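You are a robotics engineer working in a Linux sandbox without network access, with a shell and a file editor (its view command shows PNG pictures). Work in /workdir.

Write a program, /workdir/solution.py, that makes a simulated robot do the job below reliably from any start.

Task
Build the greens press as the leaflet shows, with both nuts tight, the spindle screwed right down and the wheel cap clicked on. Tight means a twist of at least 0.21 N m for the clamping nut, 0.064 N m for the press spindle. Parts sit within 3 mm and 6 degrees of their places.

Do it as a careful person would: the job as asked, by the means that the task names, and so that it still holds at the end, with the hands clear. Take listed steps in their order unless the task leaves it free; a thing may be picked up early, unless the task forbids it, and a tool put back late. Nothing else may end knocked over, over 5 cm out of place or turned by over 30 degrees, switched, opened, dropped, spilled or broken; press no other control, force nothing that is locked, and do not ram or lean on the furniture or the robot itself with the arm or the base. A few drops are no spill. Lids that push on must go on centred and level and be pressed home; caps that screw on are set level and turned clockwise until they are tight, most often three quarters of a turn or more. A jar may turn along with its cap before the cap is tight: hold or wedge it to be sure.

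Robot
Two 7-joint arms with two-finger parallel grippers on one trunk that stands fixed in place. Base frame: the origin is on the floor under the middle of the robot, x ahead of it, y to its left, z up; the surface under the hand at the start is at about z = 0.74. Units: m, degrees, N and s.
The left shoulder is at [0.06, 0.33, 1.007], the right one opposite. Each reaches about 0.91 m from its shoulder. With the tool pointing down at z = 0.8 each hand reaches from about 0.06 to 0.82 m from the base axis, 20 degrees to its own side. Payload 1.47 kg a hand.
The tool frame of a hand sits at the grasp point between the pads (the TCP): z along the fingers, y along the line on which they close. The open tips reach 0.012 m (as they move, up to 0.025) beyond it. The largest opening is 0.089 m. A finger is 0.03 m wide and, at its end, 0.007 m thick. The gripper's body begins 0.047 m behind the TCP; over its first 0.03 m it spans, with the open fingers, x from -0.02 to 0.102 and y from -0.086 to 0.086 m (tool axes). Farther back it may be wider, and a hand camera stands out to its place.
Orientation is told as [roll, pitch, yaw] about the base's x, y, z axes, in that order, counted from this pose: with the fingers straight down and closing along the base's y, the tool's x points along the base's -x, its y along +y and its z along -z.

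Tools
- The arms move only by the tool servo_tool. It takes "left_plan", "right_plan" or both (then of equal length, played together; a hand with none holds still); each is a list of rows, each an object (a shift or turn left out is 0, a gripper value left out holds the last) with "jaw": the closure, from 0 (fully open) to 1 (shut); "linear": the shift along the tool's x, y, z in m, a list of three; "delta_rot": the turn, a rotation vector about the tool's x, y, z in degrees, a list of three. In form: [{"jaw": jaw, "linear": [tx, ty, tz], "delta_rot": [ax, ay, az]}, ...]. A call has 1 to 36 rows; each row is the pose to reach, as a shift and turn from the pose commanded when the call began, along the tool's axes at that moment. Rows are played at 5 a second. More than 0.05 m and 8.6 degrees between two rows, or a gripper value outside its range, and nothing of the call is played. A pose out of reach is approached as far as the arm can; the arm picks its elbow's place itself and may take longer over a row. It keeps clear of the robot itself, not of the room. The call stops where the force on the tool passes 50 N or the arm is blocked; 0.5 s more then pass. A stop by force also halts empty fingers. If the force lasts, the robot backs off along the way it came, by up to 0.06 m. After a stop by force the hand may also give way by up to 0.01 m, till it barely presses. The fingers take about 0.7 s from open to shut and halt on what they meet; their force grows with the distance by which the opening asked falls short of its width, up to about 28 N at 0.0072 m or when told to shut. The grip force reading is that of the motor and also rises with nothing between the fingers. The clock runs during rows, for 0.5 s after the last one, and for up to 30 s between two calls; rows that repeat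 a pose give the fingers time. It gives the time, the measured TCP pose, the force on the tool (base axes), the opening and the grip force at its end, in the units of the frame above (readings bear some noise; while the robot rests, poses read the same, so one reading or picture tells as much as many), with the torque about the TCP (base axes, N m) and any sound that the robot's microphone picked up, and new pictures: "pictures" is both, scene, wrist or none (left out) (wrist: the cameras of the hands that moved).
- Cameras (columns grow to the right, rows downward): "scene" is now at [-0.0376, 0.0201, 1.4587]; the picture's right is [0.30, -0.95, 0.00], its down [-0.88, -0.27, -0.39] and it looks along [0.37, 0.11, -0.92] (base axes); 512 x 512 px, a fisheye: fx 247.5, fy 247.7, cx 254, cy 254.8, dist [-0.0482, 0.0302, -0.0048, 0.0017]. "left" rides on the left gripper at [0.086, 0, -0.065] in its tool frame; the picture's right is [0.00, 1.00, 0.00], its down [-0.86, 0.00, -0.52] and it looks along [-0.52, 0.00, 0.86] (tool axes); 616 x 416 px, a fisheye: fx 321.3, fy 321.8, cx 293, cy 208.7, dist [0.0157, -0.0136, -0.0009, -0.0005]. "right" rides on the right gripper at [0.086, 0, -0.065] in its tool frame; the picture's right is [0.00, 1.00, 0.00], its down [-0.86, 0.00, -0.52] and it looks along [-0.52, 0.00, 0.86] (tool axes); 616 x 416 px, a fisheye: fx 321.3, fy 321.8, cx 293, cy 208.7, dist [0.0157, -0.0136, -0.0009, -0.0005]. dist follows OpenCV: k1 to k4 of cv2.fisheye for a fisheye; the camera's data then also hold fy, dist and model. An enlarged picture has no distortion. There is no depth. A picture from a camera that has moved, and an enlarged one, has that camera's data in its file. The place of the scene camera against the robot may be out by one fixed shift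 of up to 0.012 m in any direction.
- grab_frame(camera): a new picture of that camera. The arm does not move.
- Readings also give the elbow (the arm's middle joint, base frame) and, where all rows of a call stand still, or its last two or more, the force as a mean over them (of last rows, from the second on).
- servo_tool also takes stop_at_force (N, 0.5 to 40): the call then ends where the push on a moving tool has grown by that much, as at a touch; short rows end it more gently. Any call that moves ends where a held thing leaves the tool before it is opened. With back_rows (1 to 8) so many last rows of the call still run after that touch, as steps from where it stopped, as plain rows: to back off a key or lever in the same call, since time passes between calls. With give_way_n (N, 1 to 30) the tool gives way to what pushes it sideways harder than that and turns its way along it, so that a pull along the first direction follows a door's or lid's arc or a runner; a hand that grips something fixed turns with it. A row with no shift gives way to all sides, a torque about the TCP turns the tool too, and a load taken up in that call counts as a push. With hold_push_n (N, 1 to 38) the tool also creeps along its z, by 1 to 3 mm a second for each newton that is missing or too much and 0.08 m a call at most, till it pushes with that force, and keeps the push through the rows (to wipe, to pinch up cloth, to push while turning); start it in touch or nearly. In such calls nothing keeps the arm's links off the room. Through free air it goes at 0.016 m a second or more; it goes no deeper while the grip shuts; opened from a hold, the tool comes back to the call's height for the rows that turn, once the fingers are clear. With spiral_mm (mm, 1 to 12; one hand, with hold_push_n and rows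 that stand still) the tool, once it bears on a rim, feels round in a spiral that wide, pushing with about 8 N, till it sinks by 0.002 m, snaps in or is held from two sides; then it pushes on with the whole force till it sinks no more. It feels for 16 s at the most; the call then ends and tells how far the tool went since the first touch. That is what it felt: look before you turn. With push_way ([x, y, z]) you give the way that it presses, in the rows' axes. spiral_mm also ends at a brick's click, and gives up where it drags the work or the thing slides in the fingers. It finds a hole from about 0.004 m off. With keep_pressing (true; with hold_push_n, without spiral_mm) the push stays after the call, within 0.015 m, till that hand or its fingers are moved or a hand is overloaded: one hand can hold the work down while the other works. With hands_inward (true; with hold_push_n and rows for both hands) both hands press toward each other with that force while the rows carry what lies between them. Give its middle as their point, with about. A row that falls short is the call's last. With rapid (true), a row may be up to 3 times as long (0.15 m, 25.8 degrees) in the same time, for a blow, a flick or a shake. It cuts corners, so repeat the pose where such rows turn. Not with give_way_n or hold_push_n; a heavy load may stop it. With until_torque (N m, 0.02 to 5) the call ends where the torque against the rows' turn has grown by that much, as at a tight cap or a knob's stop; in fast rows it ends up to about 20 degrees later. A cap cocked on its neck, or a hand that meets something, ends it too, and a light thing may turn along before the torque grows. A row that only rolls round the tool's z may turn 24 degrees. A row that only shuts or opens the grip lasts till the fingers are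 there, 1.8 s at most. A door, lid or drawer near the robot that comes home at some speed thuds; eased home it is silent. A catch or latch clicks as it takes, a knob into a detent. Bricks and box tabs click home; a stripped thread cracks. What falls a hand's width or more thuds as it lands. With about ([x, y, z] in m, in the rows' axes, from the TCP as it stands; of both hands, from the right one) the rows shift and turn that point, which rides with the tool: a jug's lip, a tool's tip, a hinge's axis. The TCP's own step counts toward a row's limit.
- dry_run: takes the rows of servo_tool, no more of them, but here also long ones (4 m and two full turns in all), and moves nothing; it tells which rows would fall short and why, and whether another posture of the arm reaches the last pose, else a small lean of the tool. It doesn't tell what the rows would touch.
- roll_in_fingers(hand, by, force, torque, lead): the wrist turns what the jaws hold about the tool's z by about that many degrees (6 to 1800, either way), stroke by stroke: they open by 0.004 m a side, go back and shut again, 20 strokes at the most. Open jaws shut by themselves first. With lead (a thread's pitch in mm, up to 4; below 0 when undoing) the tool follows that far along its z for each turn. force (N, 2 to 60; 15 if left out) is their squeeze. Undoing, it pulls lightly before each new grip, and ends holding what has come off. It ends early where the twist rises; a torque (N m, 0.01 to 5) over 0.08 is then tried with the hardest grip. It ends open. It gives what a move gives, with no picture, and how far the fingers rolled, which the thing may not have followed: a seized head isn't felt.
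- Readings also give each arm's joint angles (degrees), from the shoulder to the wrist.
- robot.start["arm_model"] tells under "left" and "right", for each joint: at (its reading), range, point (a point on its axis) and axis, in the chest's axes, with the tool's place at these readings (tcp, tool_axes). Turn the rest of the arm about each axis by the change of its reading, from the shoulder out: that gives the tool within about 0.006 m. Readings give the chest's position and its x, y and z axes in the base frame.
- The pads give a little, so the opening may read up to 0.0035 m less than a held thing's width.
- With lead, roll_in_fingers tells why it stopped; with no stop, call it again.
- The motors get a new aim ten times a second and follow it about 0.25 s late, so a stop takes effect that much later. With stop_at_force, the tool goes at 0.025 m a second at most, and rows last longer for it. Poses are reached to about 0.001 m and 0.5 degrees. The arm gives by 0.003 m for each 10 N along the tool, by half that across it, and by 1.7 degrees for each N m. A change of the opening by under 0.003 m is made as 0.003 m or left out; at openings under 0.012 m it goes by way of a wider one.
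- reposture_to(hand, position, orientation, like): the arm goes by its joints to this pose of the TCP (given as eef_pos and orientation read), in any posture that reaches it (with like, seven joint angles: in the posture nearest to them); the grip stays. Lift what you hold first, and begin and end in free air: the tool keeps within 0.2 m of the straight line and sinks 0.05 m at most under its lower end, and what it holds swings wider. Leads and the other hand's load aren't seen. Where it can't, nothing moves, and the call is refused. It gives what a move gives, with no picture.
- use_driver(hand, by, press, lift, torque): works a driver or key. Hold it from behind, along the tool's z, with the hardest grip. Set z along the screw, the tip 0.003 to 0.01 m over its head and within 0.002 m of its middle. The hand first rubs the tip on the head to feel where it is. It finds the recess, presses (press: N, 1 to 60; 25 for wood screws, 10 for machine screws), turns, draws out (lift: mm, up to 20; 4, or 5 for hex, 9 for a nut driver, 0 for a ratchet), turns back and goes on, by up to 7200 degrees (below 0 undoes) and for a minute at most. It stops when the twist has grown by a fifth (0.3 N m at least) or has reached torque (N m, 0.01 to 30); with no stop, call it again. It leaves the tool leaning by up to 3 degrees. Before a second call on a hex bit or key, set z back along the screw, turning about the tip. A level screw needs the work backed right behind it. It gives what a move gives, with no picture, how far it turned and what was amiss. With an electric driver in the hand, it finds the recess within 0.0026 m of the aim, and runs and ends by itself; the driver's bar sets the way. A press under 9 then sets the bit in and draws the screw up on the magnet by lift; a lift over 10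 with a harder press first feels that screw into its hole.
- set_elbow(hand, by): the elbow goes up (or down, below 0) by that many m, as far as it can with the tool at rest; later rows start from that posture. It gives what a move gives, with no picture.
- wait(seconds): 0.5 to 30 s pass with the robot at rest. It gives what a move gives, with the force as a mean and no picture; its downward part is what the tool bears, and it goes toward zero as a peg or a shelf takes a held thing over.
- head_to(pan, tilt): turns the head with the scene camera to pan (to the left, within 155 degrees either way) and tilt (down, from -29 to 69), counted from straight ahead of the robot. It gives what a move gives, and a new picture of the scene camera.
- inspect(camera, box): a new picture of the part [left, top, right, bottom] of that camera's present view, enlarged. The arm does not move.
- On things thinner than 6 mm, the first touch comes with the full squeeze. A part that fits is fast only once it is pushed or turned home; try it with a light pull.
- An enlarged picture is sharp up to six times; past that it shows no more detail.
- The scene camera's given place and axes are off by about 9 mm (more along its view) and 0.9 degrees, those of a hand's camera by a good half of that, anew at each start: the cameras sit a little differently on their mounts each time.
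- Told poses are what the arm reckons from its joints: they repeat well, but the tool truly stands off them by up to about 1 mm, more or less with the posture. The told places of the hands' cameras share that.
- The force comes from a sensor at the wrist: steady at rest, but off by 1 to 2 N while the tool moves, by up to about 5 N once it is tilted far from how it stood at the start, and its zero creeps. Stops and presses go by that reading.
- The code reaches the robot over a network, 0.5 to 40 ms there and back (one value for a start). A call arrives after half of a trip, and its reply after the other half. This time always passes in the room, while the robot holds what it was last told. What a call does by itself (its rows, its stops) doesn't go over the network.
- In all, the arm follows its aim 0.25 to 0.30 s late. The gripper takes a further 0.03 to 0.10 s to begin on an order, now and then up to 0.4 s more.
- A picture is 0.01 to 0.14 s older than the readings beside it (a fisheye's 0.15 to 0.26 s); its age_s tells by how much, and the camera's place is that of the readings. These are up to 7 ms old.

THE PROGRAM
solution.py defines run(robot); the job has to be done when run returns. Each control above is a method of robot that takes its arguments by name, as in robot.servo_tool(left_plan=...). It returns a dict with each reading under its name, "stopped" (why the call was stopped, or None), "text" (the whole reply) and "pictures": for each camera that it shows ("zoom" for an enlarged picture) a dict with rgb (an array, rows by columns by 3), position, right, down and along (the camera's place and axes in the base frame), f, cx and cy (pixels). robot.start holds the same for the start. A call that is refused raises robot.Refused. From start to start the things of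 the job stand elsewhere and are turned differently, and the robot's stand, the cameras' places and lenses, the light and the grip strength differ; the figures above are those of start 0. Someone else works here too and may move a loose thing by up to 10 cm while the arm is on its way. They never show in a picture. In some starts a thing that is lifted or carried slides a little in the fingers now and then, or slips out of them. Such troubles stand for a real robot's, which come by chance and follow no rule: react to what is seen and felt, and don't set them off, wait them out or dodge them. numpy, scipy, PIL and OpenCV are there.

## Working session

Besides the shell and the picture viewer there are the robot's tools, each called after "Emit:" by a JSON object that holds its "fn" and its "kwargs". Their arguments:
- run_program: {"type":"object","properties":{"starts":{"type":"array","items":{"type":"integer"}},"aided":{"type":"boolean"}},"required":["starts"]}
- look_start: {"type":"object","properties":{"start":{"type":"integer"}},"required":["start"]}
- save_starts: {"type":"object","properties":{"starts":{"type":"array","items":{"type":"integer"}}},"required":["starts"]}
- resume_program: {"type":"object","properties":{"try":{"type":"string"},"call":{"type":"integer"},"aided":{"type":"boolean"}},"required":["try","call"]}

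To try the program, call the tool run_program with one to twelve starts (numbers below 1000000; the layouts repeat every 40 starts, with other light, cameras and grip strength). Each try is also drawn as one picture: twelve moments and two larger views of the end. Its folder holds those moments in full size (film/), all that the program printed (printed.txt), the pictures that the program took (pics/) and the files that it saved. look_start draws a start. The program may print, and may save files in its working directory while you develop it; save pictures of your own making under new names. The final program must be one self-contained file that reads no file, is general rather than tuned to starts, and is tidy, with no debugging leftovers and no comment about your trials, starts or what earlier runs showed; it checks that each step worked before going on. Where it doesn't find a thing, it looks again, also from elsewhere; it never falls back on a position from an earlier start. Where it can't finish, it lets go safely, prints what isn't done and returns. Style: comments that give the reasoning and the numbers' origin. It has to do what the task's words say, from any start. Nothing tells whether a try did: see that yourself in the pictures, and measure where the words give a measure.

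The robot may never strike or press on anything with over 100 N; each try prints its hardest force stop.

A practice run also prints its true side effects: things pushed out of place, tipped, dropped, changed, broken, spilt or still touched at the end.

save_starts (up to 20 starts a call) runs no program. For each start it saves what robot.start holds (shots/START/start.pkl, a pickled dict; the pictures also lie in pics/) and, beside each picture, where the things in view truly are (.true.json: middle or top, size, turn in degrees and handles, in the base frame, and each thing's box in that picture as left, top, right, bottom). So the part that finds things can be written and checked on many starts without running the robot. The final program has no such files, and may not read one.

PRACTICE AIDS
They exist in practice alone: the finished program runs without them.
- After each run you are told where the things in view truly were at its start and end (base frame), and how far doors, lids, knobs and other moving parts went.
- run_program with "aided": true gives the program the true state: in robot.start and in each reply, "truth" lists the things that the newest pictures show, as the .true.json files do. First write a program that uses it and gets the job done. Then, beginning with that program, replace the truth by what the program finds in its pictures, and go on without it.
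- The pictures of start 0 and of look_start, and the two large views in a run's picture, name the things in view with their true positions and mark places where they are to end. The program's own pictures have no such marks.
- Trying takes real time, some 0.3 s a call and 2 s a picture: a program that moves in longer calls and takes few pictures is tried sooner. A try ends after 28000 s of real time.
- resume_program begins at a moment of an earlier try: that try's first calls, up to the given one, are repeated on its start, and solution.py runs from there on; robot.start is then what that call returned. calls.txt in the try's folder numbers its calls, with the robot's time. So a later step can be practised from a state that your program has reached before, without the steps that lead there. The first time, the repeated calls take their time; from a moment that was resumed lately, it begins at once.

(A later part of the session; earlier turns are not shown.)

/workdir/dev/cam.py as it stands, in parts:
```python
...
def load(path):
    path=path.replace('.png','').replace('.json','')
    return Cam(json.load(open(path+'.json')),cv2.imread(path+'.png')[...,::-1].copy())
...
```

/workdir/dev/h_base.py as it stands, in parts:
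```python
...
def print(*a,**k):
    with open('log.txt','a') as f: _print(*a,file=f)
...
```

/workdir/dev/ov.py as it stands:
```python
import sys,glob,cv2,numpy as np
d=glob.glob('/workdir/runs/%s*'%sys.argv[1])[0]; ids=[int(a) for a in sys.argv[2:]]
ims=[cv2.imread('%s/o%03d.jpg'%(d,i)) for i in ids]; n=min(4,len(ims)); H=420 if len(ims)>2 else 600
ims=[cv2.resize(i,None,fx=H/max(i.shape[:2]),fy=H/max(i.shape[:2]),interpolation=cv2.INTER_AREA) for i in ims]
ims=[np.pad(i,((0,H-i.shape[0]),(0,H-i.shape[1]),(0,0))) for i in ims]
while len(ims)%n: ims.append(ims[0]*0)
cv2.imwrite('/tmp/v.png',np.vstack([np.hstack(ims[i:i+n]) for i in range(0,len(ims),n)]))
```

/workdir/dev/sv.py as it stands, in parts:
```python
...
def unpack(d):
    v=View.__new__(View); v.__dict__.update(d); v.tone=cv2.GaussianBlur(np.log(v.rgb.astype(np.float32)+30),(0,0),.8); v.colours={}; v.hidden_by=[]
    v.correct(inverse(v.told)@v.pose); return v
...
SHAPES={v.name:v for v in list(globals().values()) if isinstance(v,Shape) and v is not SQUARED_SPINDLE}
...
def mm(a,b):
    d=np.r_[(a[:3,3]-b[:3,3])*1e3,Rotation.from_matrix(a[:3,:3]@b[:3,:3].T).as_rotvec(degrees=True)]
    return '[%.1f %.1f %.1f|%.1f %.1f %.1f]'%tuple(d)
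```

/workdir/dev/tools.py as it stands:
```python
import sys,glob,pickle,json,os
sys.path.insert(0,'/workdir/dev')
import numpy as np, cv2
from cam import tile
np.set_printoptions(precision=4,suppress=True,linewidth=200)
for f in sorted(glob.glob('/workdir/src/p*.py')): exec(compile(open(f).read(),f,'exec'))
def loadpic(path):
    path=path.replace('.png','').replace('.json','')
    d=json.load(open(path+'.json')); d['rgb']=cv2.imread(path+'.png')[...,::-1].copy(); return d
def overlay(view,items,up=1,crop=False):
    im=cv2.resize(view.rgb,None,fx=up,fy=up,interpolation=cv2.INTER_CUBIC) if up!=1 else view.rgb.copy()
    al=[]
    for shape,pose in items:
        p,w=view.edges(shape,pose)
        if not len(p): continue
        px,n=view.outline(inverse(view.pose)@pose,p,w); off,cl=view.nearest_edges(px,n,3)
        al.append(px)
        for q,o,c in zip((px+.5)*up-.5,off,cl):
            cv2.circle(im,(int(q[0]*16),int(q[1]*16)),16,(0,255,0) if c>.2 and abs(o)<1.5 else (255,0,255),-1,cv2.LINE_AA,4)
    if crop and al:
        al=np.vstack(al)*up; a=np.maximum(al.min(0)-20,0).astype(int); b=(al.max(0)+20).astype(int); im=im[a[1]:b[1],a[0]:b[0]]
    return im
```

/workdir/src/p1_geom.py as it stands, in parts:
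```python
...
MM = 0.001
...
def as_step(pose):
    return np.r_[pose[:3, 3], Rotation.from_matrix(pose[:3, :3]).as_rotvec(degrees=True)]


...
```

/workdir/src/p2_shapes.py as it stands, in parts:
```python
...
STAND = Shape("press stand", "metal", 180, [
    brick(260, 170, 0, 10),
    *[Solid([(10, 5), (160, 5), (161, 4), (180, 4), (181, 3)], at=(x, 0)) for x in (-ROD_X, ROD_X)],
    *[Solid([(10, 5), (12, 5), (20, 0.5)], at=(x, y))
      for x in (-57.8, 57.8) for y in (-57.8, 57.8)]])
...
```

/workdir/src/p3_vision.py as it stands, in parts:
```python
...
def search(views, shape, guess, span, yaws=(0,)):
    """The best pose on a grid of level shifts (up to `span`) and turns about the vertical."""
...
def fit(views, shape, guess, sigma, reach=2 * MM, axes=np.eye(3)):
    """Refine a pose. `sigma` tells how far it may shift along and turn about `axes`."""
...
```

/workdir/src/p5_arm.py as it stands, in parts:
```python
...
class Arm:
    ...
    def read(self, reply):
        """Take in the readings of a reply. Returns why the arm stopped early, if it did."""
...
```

Emit:
{"fn": "run_program", "kwargs": {"starts": [83,46]}}

```text
start 83: the program ran to its end; ended at 278 s after 184 calls; force stops 0; side effects: none; picture: runs/034_start83/film.png
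truly, at the start (base frame, m): press stand middle [0.568, 0.138, 0.83], turned -83.0 degrees; drip dish middle [0.57, 0.394, 0.754], turned -90.0 degrees; cross trivet middle [0.521, 0.569, 0.746], turned -60.0 degrees; strainer cup middle [0.398, 0.402, 0.77], turned -82.0 degrees; press plate middle [0.611, -0.09, 0.777], turned -86.0 degrees; long sleeve middle [0.706, 0.481, 0.803], turned -90.0 degrees; cross beam middle [0.33, 0.166, 0.746], turned -86.0 degrees; short spacer middle [0.531, -0.193, 0.748], turned 110.0 degrees; thick washer middle [0.354, -0.297, 0.744], turned -95.0 degrees; long sleeve middle [0.706, 0.425, 0.803], turned -90.0 degrees; cross beam middle [0.425, 0.155, 0.746], turned -93.0 degrees; short spacer middle [0.355, -0.225, 0.748], turned -169.0 degrees; thick washer middle [0.412, -0.21, 0.744], turned -125.0 degrees; square bush middle [0.733, -0.137, 0.753], turned 16.0 degrees; hand wheel middle [0.439, -0.091, 0.749], turned -130.0 degrees; clamping nut middle [0.482, -0.214, 0.748], turned -95.0 degrees
truly, at the end (base frame, m): press stand middle [0.568, 0.138, 0.83], turned -83.0 degrees; drip dish middle [0.57, 0.394, 0.754], turned -90.0 degrees; cross trivet middle [0.521, 0.569, 0.746], turned -60.0 degrees; strainer cup middle [0.398, 0.402, 0.77], turned -82.0 degrees; press plate middle [0.611, -0.09, 0.777], turned -86.0 degrees; long sleeve middle [0.706, 0.481, 0.803], turned -90.0 degrees; cross beam middle [0.33, 0.166, 0.746], turned -86.0 degrees; short spacer middle [0.531, -0.193, 0.748], turned 110.0 degrees; thick washer middle [0.354, -0.297, 0.744], turned -95.0 degrees; long sleeve middle [0.706, 0.425, 0.803], turned -90.0 degrees; cross beam middle [0.425, 0.155, 0.746], turned -93.0 degrees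; short spacer middle [0.355, -0.225, 0.748], turned -169.0 degrees; thick washer middle [0.412, -0.21, 0.744], turned -125.0 degrees; square bush middle [0.733, -0.137, 0.753], turned 16.0 degrees; hand wheel middle [0.439, -0.091, 0.749], turned -130.0 degrees; clamping nut middle [0.482, -0.214, 0.748], turned -95.0 degrees

start 46: the program ran to its end; ended at 279 s after 186 calls; force stops 0; side effects: none; picture: runs/034_start46/film.png
truly, at the start (base frame, m): press stand middle [0.682, 0.154, 0.83], turned -91.0 degrees; drip dish middle [0.682, 0.382, 0.754], turned -91.0 degrees; cross trivet middle [0.624, 0.605, 0.746], turned 138.0 degrees; strainer cup middle [0.483, 0.39, 0.77], turned -92.0 degrees; press plate middle [0.699, -0.075, 0.777], turned -89.0 degrees; long sleeve middle [0.831, 0.548, 0.803], turned -81.0 degrees; cross beam middle [0.434, 0.162, 0.746], turned -91.0 degrees; short spacer middle [0.63, -0.285, 0.748], turned 53.0 degrees; thick washer middle [0.49, -0.206, 0.744], turned -123.0 degrees; long sleeve middle [0.84, 0.493, 0.803], turned -81.0 degrees; cross beam middle [0.553, 0.17, 0.746], turned -92.0 degrees; short spacer middle [0.434, -0.296, 0.748], turned -59.0 degrees; thick washer middle [0.427, -0.227, 0.744], turned 102.0 degrees; square bush middle [0.805, -0.297, 0.753], turned 21.0 degrees; hand wheel middle [0.553, -0.101, 0.749], turned -94.0 degrees; clamping nut middle [0.566, -0.204, 0.748], turned 94.0 degrees
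truly, at the end (base frame, m): press stand middle [0.682, 0.154, 0.83], turned -91.0 degrees; drip dish middle [0.682, 0.382, 0.754], turned -91.0 degrees; cross trivet middle [0.624, 0.605, 0.746], turned 138.0 degrees; strainer cup middle [0.483, 0.39, 0.77], turned -92.0 degrees; press plate middle [0.699, -0.075, 0.777], turned -89.0 degrees; long sleeve middle [0.831, 0.548, 0.803], turned -81.0 degrees; cross beam middle [0.434, 0.162, 0.746], turned -91.0 degrees; short spacer middle [0.63, -0.285, 0.748], turned 53.0 degrees; thick washer middle [0.49, -0.206, 0.744], turned -123.0 degrees; long sleeve middle [0.84, 0.493, 0.803], turned -81.0 degrees; cross beam middle [0.553, 0.17, 0.746], turned -92.0 degrees; short spacer middle [0.434, -0.296, 0.748], turned -59.0 degrees; thick washer middle [0.427, -0.227, 0.744], turned 102.0 degrees; square bush middle [0.805, -0.297, 0.753], turned 21.0 degrees; hand wheel middle [0.553, -0.101, 0.749], turned -94.0 degrees; clamping nut middle [0.566, -0.204, 0.748], turned 94.0 degrees
```

```bash
cd /workdir; cat > /tmp/c.py <<'EOF'
exec(open('/workdir/dev/sv.py').read())
for n in (83,46):
    out,fix,mount=pickle.load(open(f'runs/034_start{n}/cal.pkl','rb')); print(n,as_step(fix))
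    for tag,name,pose,a,b,p,q,j in out:
        sh=SHAPES[name]; r=[]
        for d in (a,b):
            v=unpack(d); g=search([v],sh,pose,.006,(0,) if sh is STAND else (-1,0,1))
            sig=[.005]*3+[.3,.3,2] if sh is not STAND else [.005,.005,1e-5,0,0,0]
            r.append(fit([v],sh,g,sig,3*MM))
        print(name[-5:],tag,'pose moved',mm(q,p),'| fit',mm(r[1][0],pose),'%.2f'%r[1][1],'| early-late',mm(r[0][0],r[1][0]))
EOF
python3 /tmp/c.py
```

```text
83 [-0.0004  0.0054  0.0036  0.0524  0.4635  0.1146]
wheel (0.2, -47.87216715412889, 0) pose moved [0.3 0.1 0.0|0.0 0.0 0.1] | fit [-1.2 -1.1 -0.3|-0.1 -0.0 -0.1] 0.93 | early-late [-0.3 -0.4 0.1|0.0 -0.0 -0.1]
wheel (0.11, -157.87216715412887, 0) pose moved [0.1 0.0 0.1|-0.0 -0.0 0.1] | fit [-0.9 -0.8 -0.2|-0.1 0.1 -0.1] 0.98 | early-late [0.1 0.2 0.2|0.0 -0.0 0.1]
wheel (0.11, -47.87216715412889, -0.07) pose moved [0.0 0.1 0.0|0.0 0.0 0.0] | fit [-1.2 -0.8 -0.3|-0.2 -0.0 -0.1] 0.94 | early-late [-0.3 -0.1 0.1|0.0 -0.0 0.1]
wheel (0.11, -47.87216715412889, 0.07) pose moved [0.0 0.0 -0.1|0.0 0.0 0.0] | fit [-1.1 -0.9 0.2|-0.1 -0.1 -0.1] 0.94 | early-late [-0.2 -0.2 0.2|-0.0 -0.0 -0.0]
wheel (0.11, 62.12783284587111, 0) pose moved [0.1 0.0 0.2|-0.0 -0.1 -0.1] | fit [-1.1 -1.1 0.0|0.0 -0.1 -0.0] 0.98 | early-late [-0.3 -0.1 -0.1|0.0 0.0 0.1]
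wheel (0.055, 62.12783284587111, 0) pose moved [0.0 0.0 0.3|-0.0 -0.1 0.0] | fit [-1.2 -1.2 0.2|0.1 -0.1 -0.0] 0.98 | early-late [-0.1 0.5 -0.4|0.0 0.0 0.0]
wheel (0.055, 7.1278328458711115, 0) pose moved [-0.1 0.0 -0.1|0.0 0.0 0.0] | fit [-1.5 -0.7 -0.1|-0.0 -0.1 -0.1] 0.96 | early-late [-0.1 -0.2 -0.1|0.0 0.0 0.0]
wheel (0.055, -47.87216715412889, 0) pose moved [0.1 0.0 0.1|0.0 -0.0 0.1] | fit [-1.4 -0.8 0.1|-0.1 -0.0 -0.1] 0.94 | early-late [0.1 -0.1 0.0|0.0 -0.0 0.0]
wheel (0.055, -102.87216715412889, 0) pose moved [0.1 0.1 0.1|0.0 -0.0 0.1] | fit [-1.1 -0.5 0.0|-0.1 0.1 -0.1] 0.97 | early-late [-0.1 -0.0 -0.2|0.0 0.0 0.1]
wheel (0.055, -157.87216715412887, 0) pose moved [0.3 0.3 -0.2|0.0 0.0 0.0] | fit [-0.6 -0.8 -0.0|-0.0 0.1 -0.1] 0.99 | early-late [0.6 0.1 0.2|0.0 -0.1 0.0]
 beam (0.2, -25.65982140763266, 0) pose moved [0.0 -0.2 -0.1|0.1 -0.0 -0.1] | fit [-1.0 0.5 -0.7|-0.0 -0.0 0.5] 0.80 | early-late [0.3 -0.2 0.3|0.0 -0.0 -0.1]
 beam (0.11, -135.65982140763265, 0) pose moved [0.1 -0.1 0.2|-0.0 0.0 0.1] | fit [-0.6 0.8 -0.8|-0.0 0.0 0.5] 0.95 | early-late [0.0 0.1 0.0|0.0 -0.0 0.1]
 beam (0.11, -25.65982140763266, -0.07) pose moved [0.1 0.1 0.2|0.0 0.0 0.0] | fit [-1.0 0.7 -1.1|0.0 -0.0 0.4] 0.90 | early-late [0.2 0.2 0.2|-0.0 -0.0 -0.0]
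 beam (0.11, -25.65982140763266, 0.07) pose moved [-0.3 -0.3 0.0|0.1 -0.0 0.0] | fit [-0.7 0.7 -0.2|-0.0 -0.1 0.4] 0.93 | early-late [0.1 -0.3 -0.0|0.0 -0.0 0.0]
 beam (0.11, 84.34017859236734, 0) pose moved [0.2 0.2 0.2|-0.0 0.0 -0.1] | fit [-0.8 0.6 -0.8|0.0 -0.0 0.5] 0.97 | early-late [0.0 -0.1 0.2|-0.0 0.0 -0.1]
 beam (0.055, 84.34017859236734, 0) pose moved [-0.1 -0.1 0.2|-0.0 0.0 -0.1] | fit [-1.0 0.4 -1.1|0.0 -0.0 0.5] 0.99 | early-late [-0.1 0.0 0.1|-0.0 -0.0 0.0]
 beam (0.055, 29.34017859236734, 0) pose moved [-0.1 0.0 0.0|-0.0 -0.0 0.1] | fit [-1.2 0.7 -0.9|0.0 -0.1 0.5] 0.98 | early-late [0.1 -0.0 -0.1|0.0 -0.0 -0.1]
 beam (0.055, -25.65982140763266, 0) pose moved [0.1 0.0 0.0|-0.0 -0.0 0.1] | fit [-0.9 0.7 -0.9|-0.1 -0.1 0.4] 0.98 | early-late [-0.1 -0.1 0.0|0.0 0.0 0.1]
 beam (0.055, -80.65982140763266, 0) pose moved [0.1 0.1 0.0|0.0 0.0 0.1] | fit [-0.7 1.0 -1.2|-0.1 -0.0 0.4] 0.99 | early-late [-0.0 -0.0 0.0|0.0 0.0 0.1]
 beam (0.055, -135.65982140763265, 0) pose moved [-0.2 0.1 -0.2|-0.0 -0.0 0.1] | fit [-0.6 0.6 -1.0|-0.0 0.0 0.5] 0.96 | early-late [-0.1 -0.2 0.5|-0.0 0.0 0.0]
stand (105, -110) pose moved [-0.3 -0.2 -0.2|0.0 0.0 0.0] | fit [-1.0 0.1 0.0|0.0 0.0 0.0] 0.88 | early-late [0.3 0.6 0.0|0.0 0.0 0.0]
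stand (105, -55) pose moved [0.0 0.0 0.0|0.0 0.0 0.0] | fit [-0.9 0.1 -0.0|0.0 0.0 0.0] 0.85 | early-late [0.0 0.3 0.0|0.0 0.0 0.0]
stand (105, 0) pose moved [0.0 0.1 0.0|0.0 0.0 0.0] | fit [-0.6 -0.0 -0.0|0.0 0.0 0.0] 0.76 | early-late [-0.0 0.1 0.0|0.0 0.0 0.0]
stand (105, 55) pose moved [-0.1 -0.1 -0.1|0.0 0.0 -0.1] | fit [-0.9 0.1 -0.0|0.0 0.0 0.0] 0.59 | early-late [0.1 -0.0 0.0|0.0 0.0 0.0]
stand (105, 110) pose moved [0.1 0.0 0.0|-0.0 0.0 -0.1] | fit [-0.8 0.5 -0.0|0.0 0.0 0.0] 0.64 | early-late [0.0 0.1 -0.0|0.0 0.0 0.0]
stand (-105, -110) pose moved [-0.1 0.2 -0.1|0.0 0.0 0.0] | fit [-0.7 0.3 -0.0|0.0 0.0 0.0] 0.71 | early-late [-0.2 -0.1 -0.0|0.0 0.0 0.0]
stand (-105, -55) pose moved [-0.1 0.0 0.0|0.0 0.0 0.0] | fit [-0.7 0.1 -0.0|0.0 0.0 0.0] 0.69 | early-late [0.2 0.8 0.0|0.0 0.0 0.0]
stand (-105, 0) pose moved [-0.2 -0.3 -1.0|-0.0 0.0 0.5] | fit [-0.6 0.1 -0.0|0.0 0.0 0.0] 0.64 | early-late [0.1 0.3 -0.0|0.0 0.0 0.0]
stand (-105, 55) pose moved [0.0 0.1 -0.1|0.0 0.0 0.0] | fit [-0.6 0.3 0.0|0.0 0.0 0.0] 0.77 | early-late [0.2 0.2 -0.0|0.0 0.0 0.0]
stand (-105, 110) pose moved [0.0 0.1 -0.1|0.0 -0.0 -0.1] | fit [-0.6 0.4 -0.0|0.0 0.0 0.0] 0.89 | early-late [-0.1 -0.2 0.0|0.0 0.0 0.0]
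46 [ 0.0011 -0.0082  0.01    0.2695  0.2019  0.0367]
wheel (0.2, -41.203797680490666, 0) pose moved [-0.1 0.1 -0.3|0.1 0.1 0.0] | fit [0.6 -0.5 0.4|-0.1 -0.0 0.2] 0.96 | early-late [-0.0 0.2 -0.2|-0.0 0.0 -0.0]
wheel (0.11, -151.20379768049065, 0) pose moved [0.1 0.0 0.0|0.0 0.0 0.0] | fit [-0.7 0.5 0.5|-0.0 0.2 0.3] 0.99 | early-late [0.1 -0.1 -0.3|-0.0 0.0 0.0]
wheel (0.11, -41.203797680490666, -0.07) pose moved [0.2 0.1 0.3|0.0 0.0 -0.1] | fit [0.0 0.5 0.1|-0.3 0.0 0.2] 0.96 | early-late [0.2 -0.2 0.3|-0.0 -0.0 -0.1]
wheel (0.11, -41.203797680490666, 0.07) pose moved [-0.2 -0.4 0.2|0.0 -0.1 0.0] | fit [0.5 -0.1 0.8|-0.2 -0.0 0.2] 0.96 | early-late [0.7 0.3 0.6|0.0 -0.0 0.0]
wheel (0.11, 68.79620231950933, 0) pose moved [0.0 0.0 0.2|-0.0 -0.1 -0.1] | fit [0.6 1.1 0.8|0.1 -0.1 0.3] 0.98 | early-late [0.1 0.1 0.2|-0.0 -0.0 -0.1]
wheel (0.055, 68.79620231950933, 0) pose moved [0.0 -0.1 0.3|-0.0 -0.1 -0.0] | fit [0.3 1.1 0.9|0.0 -0.1 0.3] 0.98 | early-late [-0.1 0.1 -0.3|-0.0 -0.0 -0.0]
wheel (0.055, 13.796202319509334, 0) pose moved [0.0 0.1 0.0|0.0 -0.1 -0.0] | fit [0.4 0.7 1.0|-0.2 -0.1 0.3] 0.98 | early-late [0.1 0.1 -0.2|-0.0 0.0 0.0]
wheel (0.055, -41.203797680490666, 0) pose moved [-0.2 0.0 -0.3|0.1 0.1 0.1] | fit [0.5 0.5 0.8|-0.2 0.0 0.3] 0.95 | early-late [-0.0 -0.2 0.1|-0.0 -0.0 0.1]
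wheel (0.055, -96.20379768049067, 0) pose moved [0.0 0.0 0.1|0.0 0.0 0.1] | fit [0.1 0.5 0.6|-0.1 0.2 0.2] 0.97 | early-late [0.2 0.5 0.2|0.0 -0.0 0.1]
wheel (0.055, -151.20379768049065, 0) pose moved [0.1 0.0 0.1|0.0 -0.0 0.1] | fit [-0.1 0.5 0.6|-0.0 0.2 0.3] 0.97 | early-late [0.1 0.1 -0.1|0.0 0.0 0.0]
 beam (0.2, -23.940493080750844, 0) pose moved [0.0 -0.4 -0.1|-0.0 0.0 -0.1] | fit [-1.3 -2.0 -0.3|-0.0 -0.0 0.3] 0.79 | early-late [0.2 -0.2 0.2|0.0 0.0 -0.0]
 beam (0.11, -133.94049308075085, 0) pose moved [0.0 0.0 0.1|0.0 0.0 0.0] | fit [-2.1 -1.6 -0.3|-0.1 0.1 0.4] 0.99 | early-late [0.1 -0.1 0.1|-0.0 -0.0 0.1]
 beam (0.11, -23.940493080750844, -0.07) pose moved [0.2 -0.1 0.3|-0.0 0.0 -0.1] | fit [-1.7 -0.9 -1.1|-0.1 -0.0 0.2] 0.87 | early-late [0.2 -0.2 -0.4|-0.0 0.0 -0.2]
 beam (0.11, -23.940493080750844, 0.07) pose moved [0.1 -0.3 0.4|0.0 0.0 0.0] | fit [-0.6 -1.7 0.3|-0.1 -0.0 0.2] 0.99 | early-late [-0.2 -0.5 -0.2|0.0 -0.0 0.0]
 beam (0.11, 86.05950691924916, 0) pose moved [0.0 0.2 0.1|0.0 0.0 0.0] | fit [-1.6 -0.4 -0.3|0.1 -0.0 0.4] 0.97 | early-late [-0.0 0.2 -0.0|0.0 0.0 0.1]
 beam (0.055, 86.05950691924916, 0) pose moved [0.1 0.0 0.3|-0.0 -0.1 0.0] | fit [-1.9 -0.6 -0.5|0.0 -0.0 0.3] 0.99 | early-late [-0.0 0.0 0.2|0.0 -0.0 -0.0]
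 beam (0.055, 31.059506919249156, 0) pose moved [0.0 0.0 0.1|0.0 -0.0 0.1] | fit [-1.6 -0.5 -0.0|-0.0 -0.1 0.4] 0.99 | early-late [-0.1 -0.2 -0.9|0.0 -0.0 -0.1]
 beam (0.055, -23.940493080750844, 0) pose moved [0.0 0.0 0.0|0.0 0.0 0.1] | fit [-1.2 -1.2 -0.2|-0.2 -0.1 0.2] 0.99 | early-late [-0.1 -0.0 -0.3|-0.0 0.0 0.1]
 beam (0.055, -78.94049308075084, 0) pose moved [0.0 0.0 0.0|0.0 0.0 0.0] | fit [-1.4 -1.5 -0.3|-0.3 -0.0 0.3] 0.99 | early-late [0.0 0.0 -0.0|0.0 0.0 0.0]
 beam (0.055, -133.94049308075085, 0) pose moved [0.0 0.0 0.0|0.0 0.0 0.0] | fit [-1.5 -1.5 -0.6|-0.1 0.1 0.4] 0.99 | early-late [-0.0 -0.0 0.0|0.0 -0.0 0.0]
stand (105, -110) pose moved [-0.5 -0.1 0.3|0.1 -0.0 -0.0] | fit [-0.9 -1.2 0.0|0.0 0.0 0.0] 0.88 | early-late [-0.2 0.3 0.0|0.0 0.0 0.0]
stand (105, -55) pose moved [0.0 0.0 -0.2|0.0 0.0 -0.1] | fit [-0.7 -1.1 0.0|0.0 0.0 0.0] 0.88 | early-late [0.0 0.2 0.0|0.0 0.0 0.0]
stand (105, 0) pose moved [-0.1 0.0 -0.2|0.0 0.0 0.0] | fit [-0.5 -0.7 0.0|0.0 0.0 0.0] 0.69 | early-late [-0.0 -0.1 0.0|0.0 0.0 0.0]
stand (105, 55) pose moved [0.2 -0.1 0.0|0.0 0.0 0.0] | fit [1.6 1.7 -0.0|0.0 0.0 0.0] 0.66 | early-late [-0.2 -0.1 0.0|0.0 0.0 0.0]
stand (105, 110) pose moved [-0.1 -0.2 -0.1|-0.0 0.0 -0.1] | fit [-0.2 0.4 -0.0|0.0 0.0 0.0] 0.45 | early-late [-0.7 -1.2 0.0|0.0 0.0 0.0]
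stand (-105, -110) pose moved [0.1 0.1 0.2|0.0 -0.0 0.1] | fit [-3.1 -3.6 -0.0|0.0 0.0 0.0] 0.71 | early-late [-0.3 -0.2 0.0|0.0 0.0 0.0]
stand (-105, -55) pose moved [-0.1 -0.1 -0.1|0.0 0.0 0.0] | fit [-0.5 -1.4 0.0|0.0 0.0 0.0] 0.52 | early-late [0.1 -0.3 -0.0|0.0 0.0 0.0]
stand (-105, 0) pose moved [0.0 0.2 0.2|0.0 -0.0 -0.1] | fit [-0.3 -1.1 0.0|0.0 0.0 0.0] 0.60 | early-late [-0.0 -0.3 0.0|0.0 0.0 0.0]
stand (-105, 55) pose moved [0.0 0.0 -0.1|-0.0 -0.0 -0.1] | fit [-0.3 -0.8 0.0|0.0 0.0 0.0] 0.84 | early-late [-0.0 0.1 0.0|0.0 0.0 0.0]
stand (-105, 110) pose moved [0.0 0.1 0.0|-0.0 -0.0 -0.1] | fit [-0.6 -0.5 0.0|0.0 0.0 0.0] 0.89 | early-late [-0.0 0.7 -0.0|0.0 0.0 0.0]
```

```bash
cd /workdir; sed -n '/=== step 0/,/=== step 4/p' runs/033_start86/log.txt | grep -v -E "set_e|found" | cut -c1-190; sed -n '/=== step 0/,/=== step 4/p' runs/033_start82/log.txt | grep -v -E "set_e|found" | cut -c1-190
```

```text
=== step 0 drip dish t161 call 59
  o1 locate_stand stand [-2.8 -2.1 0.0|0.0 0.0 0.0] 0.90
  o2 locate_stand stand [-2.3 -0.1 0.0|0.0 0.0 0.0] 0.75
  stand [0.6822 0.1525] 89.06
 move drip dish left [0.683 0.382 0.74 ] [30. -0. -0.] [-76.  -0.  -0.] roomy last 0.2s call 65
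  o3 sight dish [-0.8 0.2 0.0|0.0 0.0 0.0] 0.76
  o4 take dish [0.8 0.2 0.0|-0.0 -0.0 0.0] 0.63
  o5 feel_load dish [1.2 0.2 0.0|0.0 -0.0 -0.0] 0.67
    SLID [0.0 0.1 -0.3|0.4 0.1 0.0] 0.63 w4.0
  o7 let_go dish [-0.3 -0.9 0.0|0.0 -0.0 0.0] 0.87
  off [0.8 -0.3 0.0|0.0 0.0 165.0]
STATE 0 call 81
=== step 1 cross trivet t197 call 81
 move cross trivet left [0.627 0.606 0.74 ] [48. -0. -0.] [-46.  -0.  -0.] roomy last 0.0s call 81
  o8 sight trivet [-2.5 -0.0 0.0|0.0 0.0 -0.2] 0.68
  o9 take trivet [0.3 0.5 0.0|-0.0 -0.0 -0.1] 0.66
  o10 feel_load trivet [-0.4 0.7 0.0|0.0 0.0 0.4] 0.66
  o11 let_go trivet [0.2 1.9 0.0|-0.0 -0.0 -0.7] 0.71
 move cross trivet left [0.683 0.155 0.754] [-47.   0.  -0.] [-46.  -0.  -0.] roomy last 0.0s call 96
  o12 sight trivet [0.0 0.0 0.0|0.0 0.0 0.1] 0.71
  o13 take trivet [0.5 0.1 0.0|-0.0 -0.0 0.1] 0.69
  o14 feel_load trivet [-0.1 0.1 0.0|-0.0 -0.0 -0.1] 0.76
   #107 servo l {'stop_at_force': 5} z61.5 F [0.7, 0.3, -0.9] w 0.0124 stopped in row 11 (left hand): FORCE;  
  o15 let_go trivet [-1.3 -2.8 0.0|0.0 0.0 0.8] 0.83
 move cross trivet left [0.682 0.15  0.754] [-45.  -0.  -0.] [-46.  -0.  -0.] roomy last 0.0s call 113
  o16 sight trivet [-0.7 0.9 0.0|0.0 0.0 0.0] 0.73
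  o17 take trivet [0.2 -0.2 0.0|-0.0 -0.0 0.3] 0.55
  o18 feel_load trivet [-0.4 0.4 0.0|-0.0 0.0 -0.2] 0.76
  o19 let_go trivet [-1.3 -0.2 0.0|0.0 0.0 0.3] 0.78
  off [-1.6 -0.3 0.0|0.0 -0.0 -179.7]
STATE 1 call 128
=== step 2 strainer cup t253 call 128
 move strainer cup left [0.486 0.389 0.74 ] [-0. -0. -0.] [-91.  -0.  -0.] roomy last 0.2s call 128
  o20 sight cup [10.1 3.0 0.0|0.0 0.0 0.0] 0.15
TROUBLE the strainer cup isn't where it was
Mishap: the strainer cup isn't where it was.
=== step 2 strainer cup t258 call 134
 move strainer cup left [0.547 0.405 0.74 ] [ 0. -0. -0.] [-91.  -0.  -0.] roomy last 0.2s call 150
  o21 sight cup [-1.8 -3.0 0.0|0.0 0.0 0.0] 0.58
  o22 take cup [-0.5 -2.1 0.0|0.0 0.0 0.0] 0.59
  o23 feel_load cup [-0.3 -1.2 0.0|-0.0 0.0 -0.0] 0.53
    SLID [0.1 -0.3 -1.0|-0.6 0.0 -0.0] 0.60 w4.4
  o25 let_go cup [0.2 -3.0 0.0|-0.0 0.0 -0.0] 0.54
 move strainer cup left [0.683 0.149 0.766] [-91.  -0.  -0.] [-91.  -0.  -0.] roomy last 0.2s call 165
  o26 sight cup [-1.2 2.8 0.0|0.0 -0.0 0.0] 0.59
  o27 take cup [-2.5 -0.4 0.0|0.0 0.0 -0.0] 0.61
  o28 feel_load cup [-0.3 -0.7 0.0|-0.0 0.0 -0.0] 0.61
  o29 let_go cup [0.3 -2.9 0.0|0.0 -0.0 0.0] 0.54
 move strainer cup left [0.682 0.149 0.766] [-91.  -0.  -0.] [-91.  -0.  -0.] roomy last 0.2s call 180
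  o30 sight cup [1.5 2.5 0.0|0.0 -0.0 0.0] 0.84
  o31 take cup [-1.9 0.4 0.0|-0.0 0.0 -0.0] 0.59
  o32 feel_load cup [-1.5 -0.6 0.0|0.0 0.0 0.0] 0.59
    SLID [0.0 -0.4 -0.5|-0.6 0.0 0.0] 0.63 w4.4
  o34 let_go cup [1.6 -0.2 0.0|-0.0 0.0 -0.0] 0.67
  off [1.7 -0.8 0.0|0.0 -0.0 180.0]
STATE 2 call 195
=== step 3 press plate t332 call 195
 move press plate left [ 0.702 -0.076  0.74 ] [-30.  20.  -0.] [-16.  20.  -0.] roomy last 0.1s call 195
  o35 sight plate [-2.3 0.5 0.0|0.0 0.0 0.0] 0.87
  o36 take plate [0.1 -0.6 0.0|0.0 -0.0 0.0] 0.92
  o37 feel_load plate [0.0 0.1 0.0|-0.0 0.0 -0.1] 0.89
  o38 let_go plate [-0.2 0.0 0.0|-0.0 0.0 0.0] 0.86
  off [0.1 0.1 0.0|-0.0 -0.0 -75.0]
STATE 3 call 210
=== step 4 long sleeve t353 call 210
=== step 0 drip dish t165 call 63
  o1 locate_stand stand [-2.1 0.9 0.0|0.0 0.0 0.0] 0.85
  o2 locate_stand stand [-0.3 1.4 0.0|0.0 0.0 0.0] 0.54
  stand [0.6257 0.1451] 89.02
 move drip dish left [0.664 0.406 0.74 ] [ 0. -0. -0.] [-61.  -0.  -0.] roomy last 0.2s call 69
  o3 sight dish [-1.7 1.1 0.0|0.0 0.0 -0.0] 0.88
  o4 take dish [0.2 -1.6 0.0|0.0 0.0 0.0] 0.64
  o5 feel_load dish [2.0 0.4 0.0|-0.0 -0.0 -0.0] 0.73
    SLID [-0.0 0.1 -1.6|0.4 0.2 -0.0] 0.52 w4.3
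  o7 let_go dish [1.1 0.5 0.0|-0.0 0.0 -0.0] 0.72
  off [0.7 0.0 0.0|0.0 -0.0 -150.0]
STATE 0 call 85
=== step 1 cross trivet t192 call 85
 move cross trivet left [0.554 0.616 0.74 ] [-4. -0. -0.] [-46.  -0.  -0.] roomy last 0.0s call 85
  o8 sight trivet [-2.1 0.1 0.0|0.0 0.0 -0.1] 0.66
  o9 take trivet [-0.3 0.0 0.0|0.0 0.0 -0.2] 0.63
  o10 feel_load trivet [-0.3 0.7 0.0|0.0 -0.0 0.2] 0.70
  o11 let_go trivet [0.6 0.3 0.0|0.0 0.0 0.4] 0.76
 move cross trivet left [0.627 0.145 0.754] [-46.  -0.  -0.] [-46.  -0.  -0.] roomy last 0.0s call 100
  o12 sight trivet [0.1 -0.2 0.0|0.0 0.0 0.0] 0.76
  o13 take trivet [-0.2 0.7 0.0|0.0 -0.0 -0.1] 0.63
  o14 feel_load trivet [0.0 -0.0 0.0|-0.0 0.0 0.2] 0.68
  o15 let_go trivet [0.2 -0.6 0.0|-0.0 -0.0 -0.2] 0.75
  off [0.4 -0.4 0.0|-0.0 0.0 -90.2]
STATE 1 call 115
=== step 2 strainer cup t229 call 115
 move strainer cup left [0.431 0.39  0.74 ] [15. -0. -0.] [-61.  -0.  -0.] roomy last 0.2s call 115
  o16 sight cup [-1.5 -0.1 0.0|0.0 0.0 -0.0] 0.58
  o17 take cup [1.8 -2.2 0.0|0.0 0.0 -0.0] 0.61
  o18 feel_load cup [2.9 0.7 0.0|-0.0 0.0 0.0] 0.80
    SLID [-0.1 0.1 -2.7|0.3 0.2 -0.0] 0.61 w4.3
  o20 let_go cup [3.7 0.2 0.0|0.0 0.0 0.0] 0.72
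 move strainer cup left [0.629 0.147 0.766] [-61.  -0.  -0.] [-61.  -0.  -0.] roomy last 0.2s call 130
  o21 sight cup [-0.3 0.1 0.0|0.0 0.0 0.0] 0.73
  o22 take cup [0.2 -2.2 0.0|-0.0 0.0 -0.0] 0.65
  o23 feel_load cup [1.3 -0.1 0.0|0.0 0.0 0.1] 0.78
    SLID [-0.0 0.1 -1.2|0.3 0.2 0.0] 0.64 w4.3
  o25 let_go cup [0.6 0.5 0.0|0.0 0.0 0.0] 0.69
  off [0.6 0.2 0.0|0.0 0.0 -165.0]
STATE 2 call 145
=== step 3 press plate t267 call 145
 move press plate left [ 0.675 -0.068  0.74 ] [-30.  20.  -0.] [-16.  20.  -0.] roomy last 0.1s call 145
  o26 sight plate [-0.9 -3.7 0.0|0.0 0.0 -0.0] 0.77
  o27 take plate [-0.4 -0.1 0.0|-0.0 -0.0 -0.0] 0.87
  o28 feel_load plate [0.2 -0.4 0.0|-0.0 0.0 0.0] 0.74
  o29 let_go plate [-0.0 -0.6 0.0|0.0 -0.0 -0.0] 0.76
 move press plate left [0.626 0.144 0.77 ] [-16.  -0.  -0.] [-16.  -0.  -0.] roomy last 0.1s call 160
  o30 sight plate [0.3 1.3 0.0|-0.0 0.0 0.0] 0.63
  o31 take plate [-0.5 0.2 0.0|0.0 -0.0 -0.0] 0.72
  o32 feel_load plate [-0.1 -0.1 0.0|-0.0 0.0 0.0] 0.77
  o33 let_go plate [0.3 -0.7 0.0|0.0 0.0 -0.0] 0.70
  off [0.4 -0.5 0.0|-0.0 0.0 -75.0]
STATE 3 call 175
=== step 4 long sleeve t306 call 175
```

```bash
cd /workdir; python3 dev/ov.py 033_start86 21 22 23 25 26 30 14 15
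```

```text
(no output)
```

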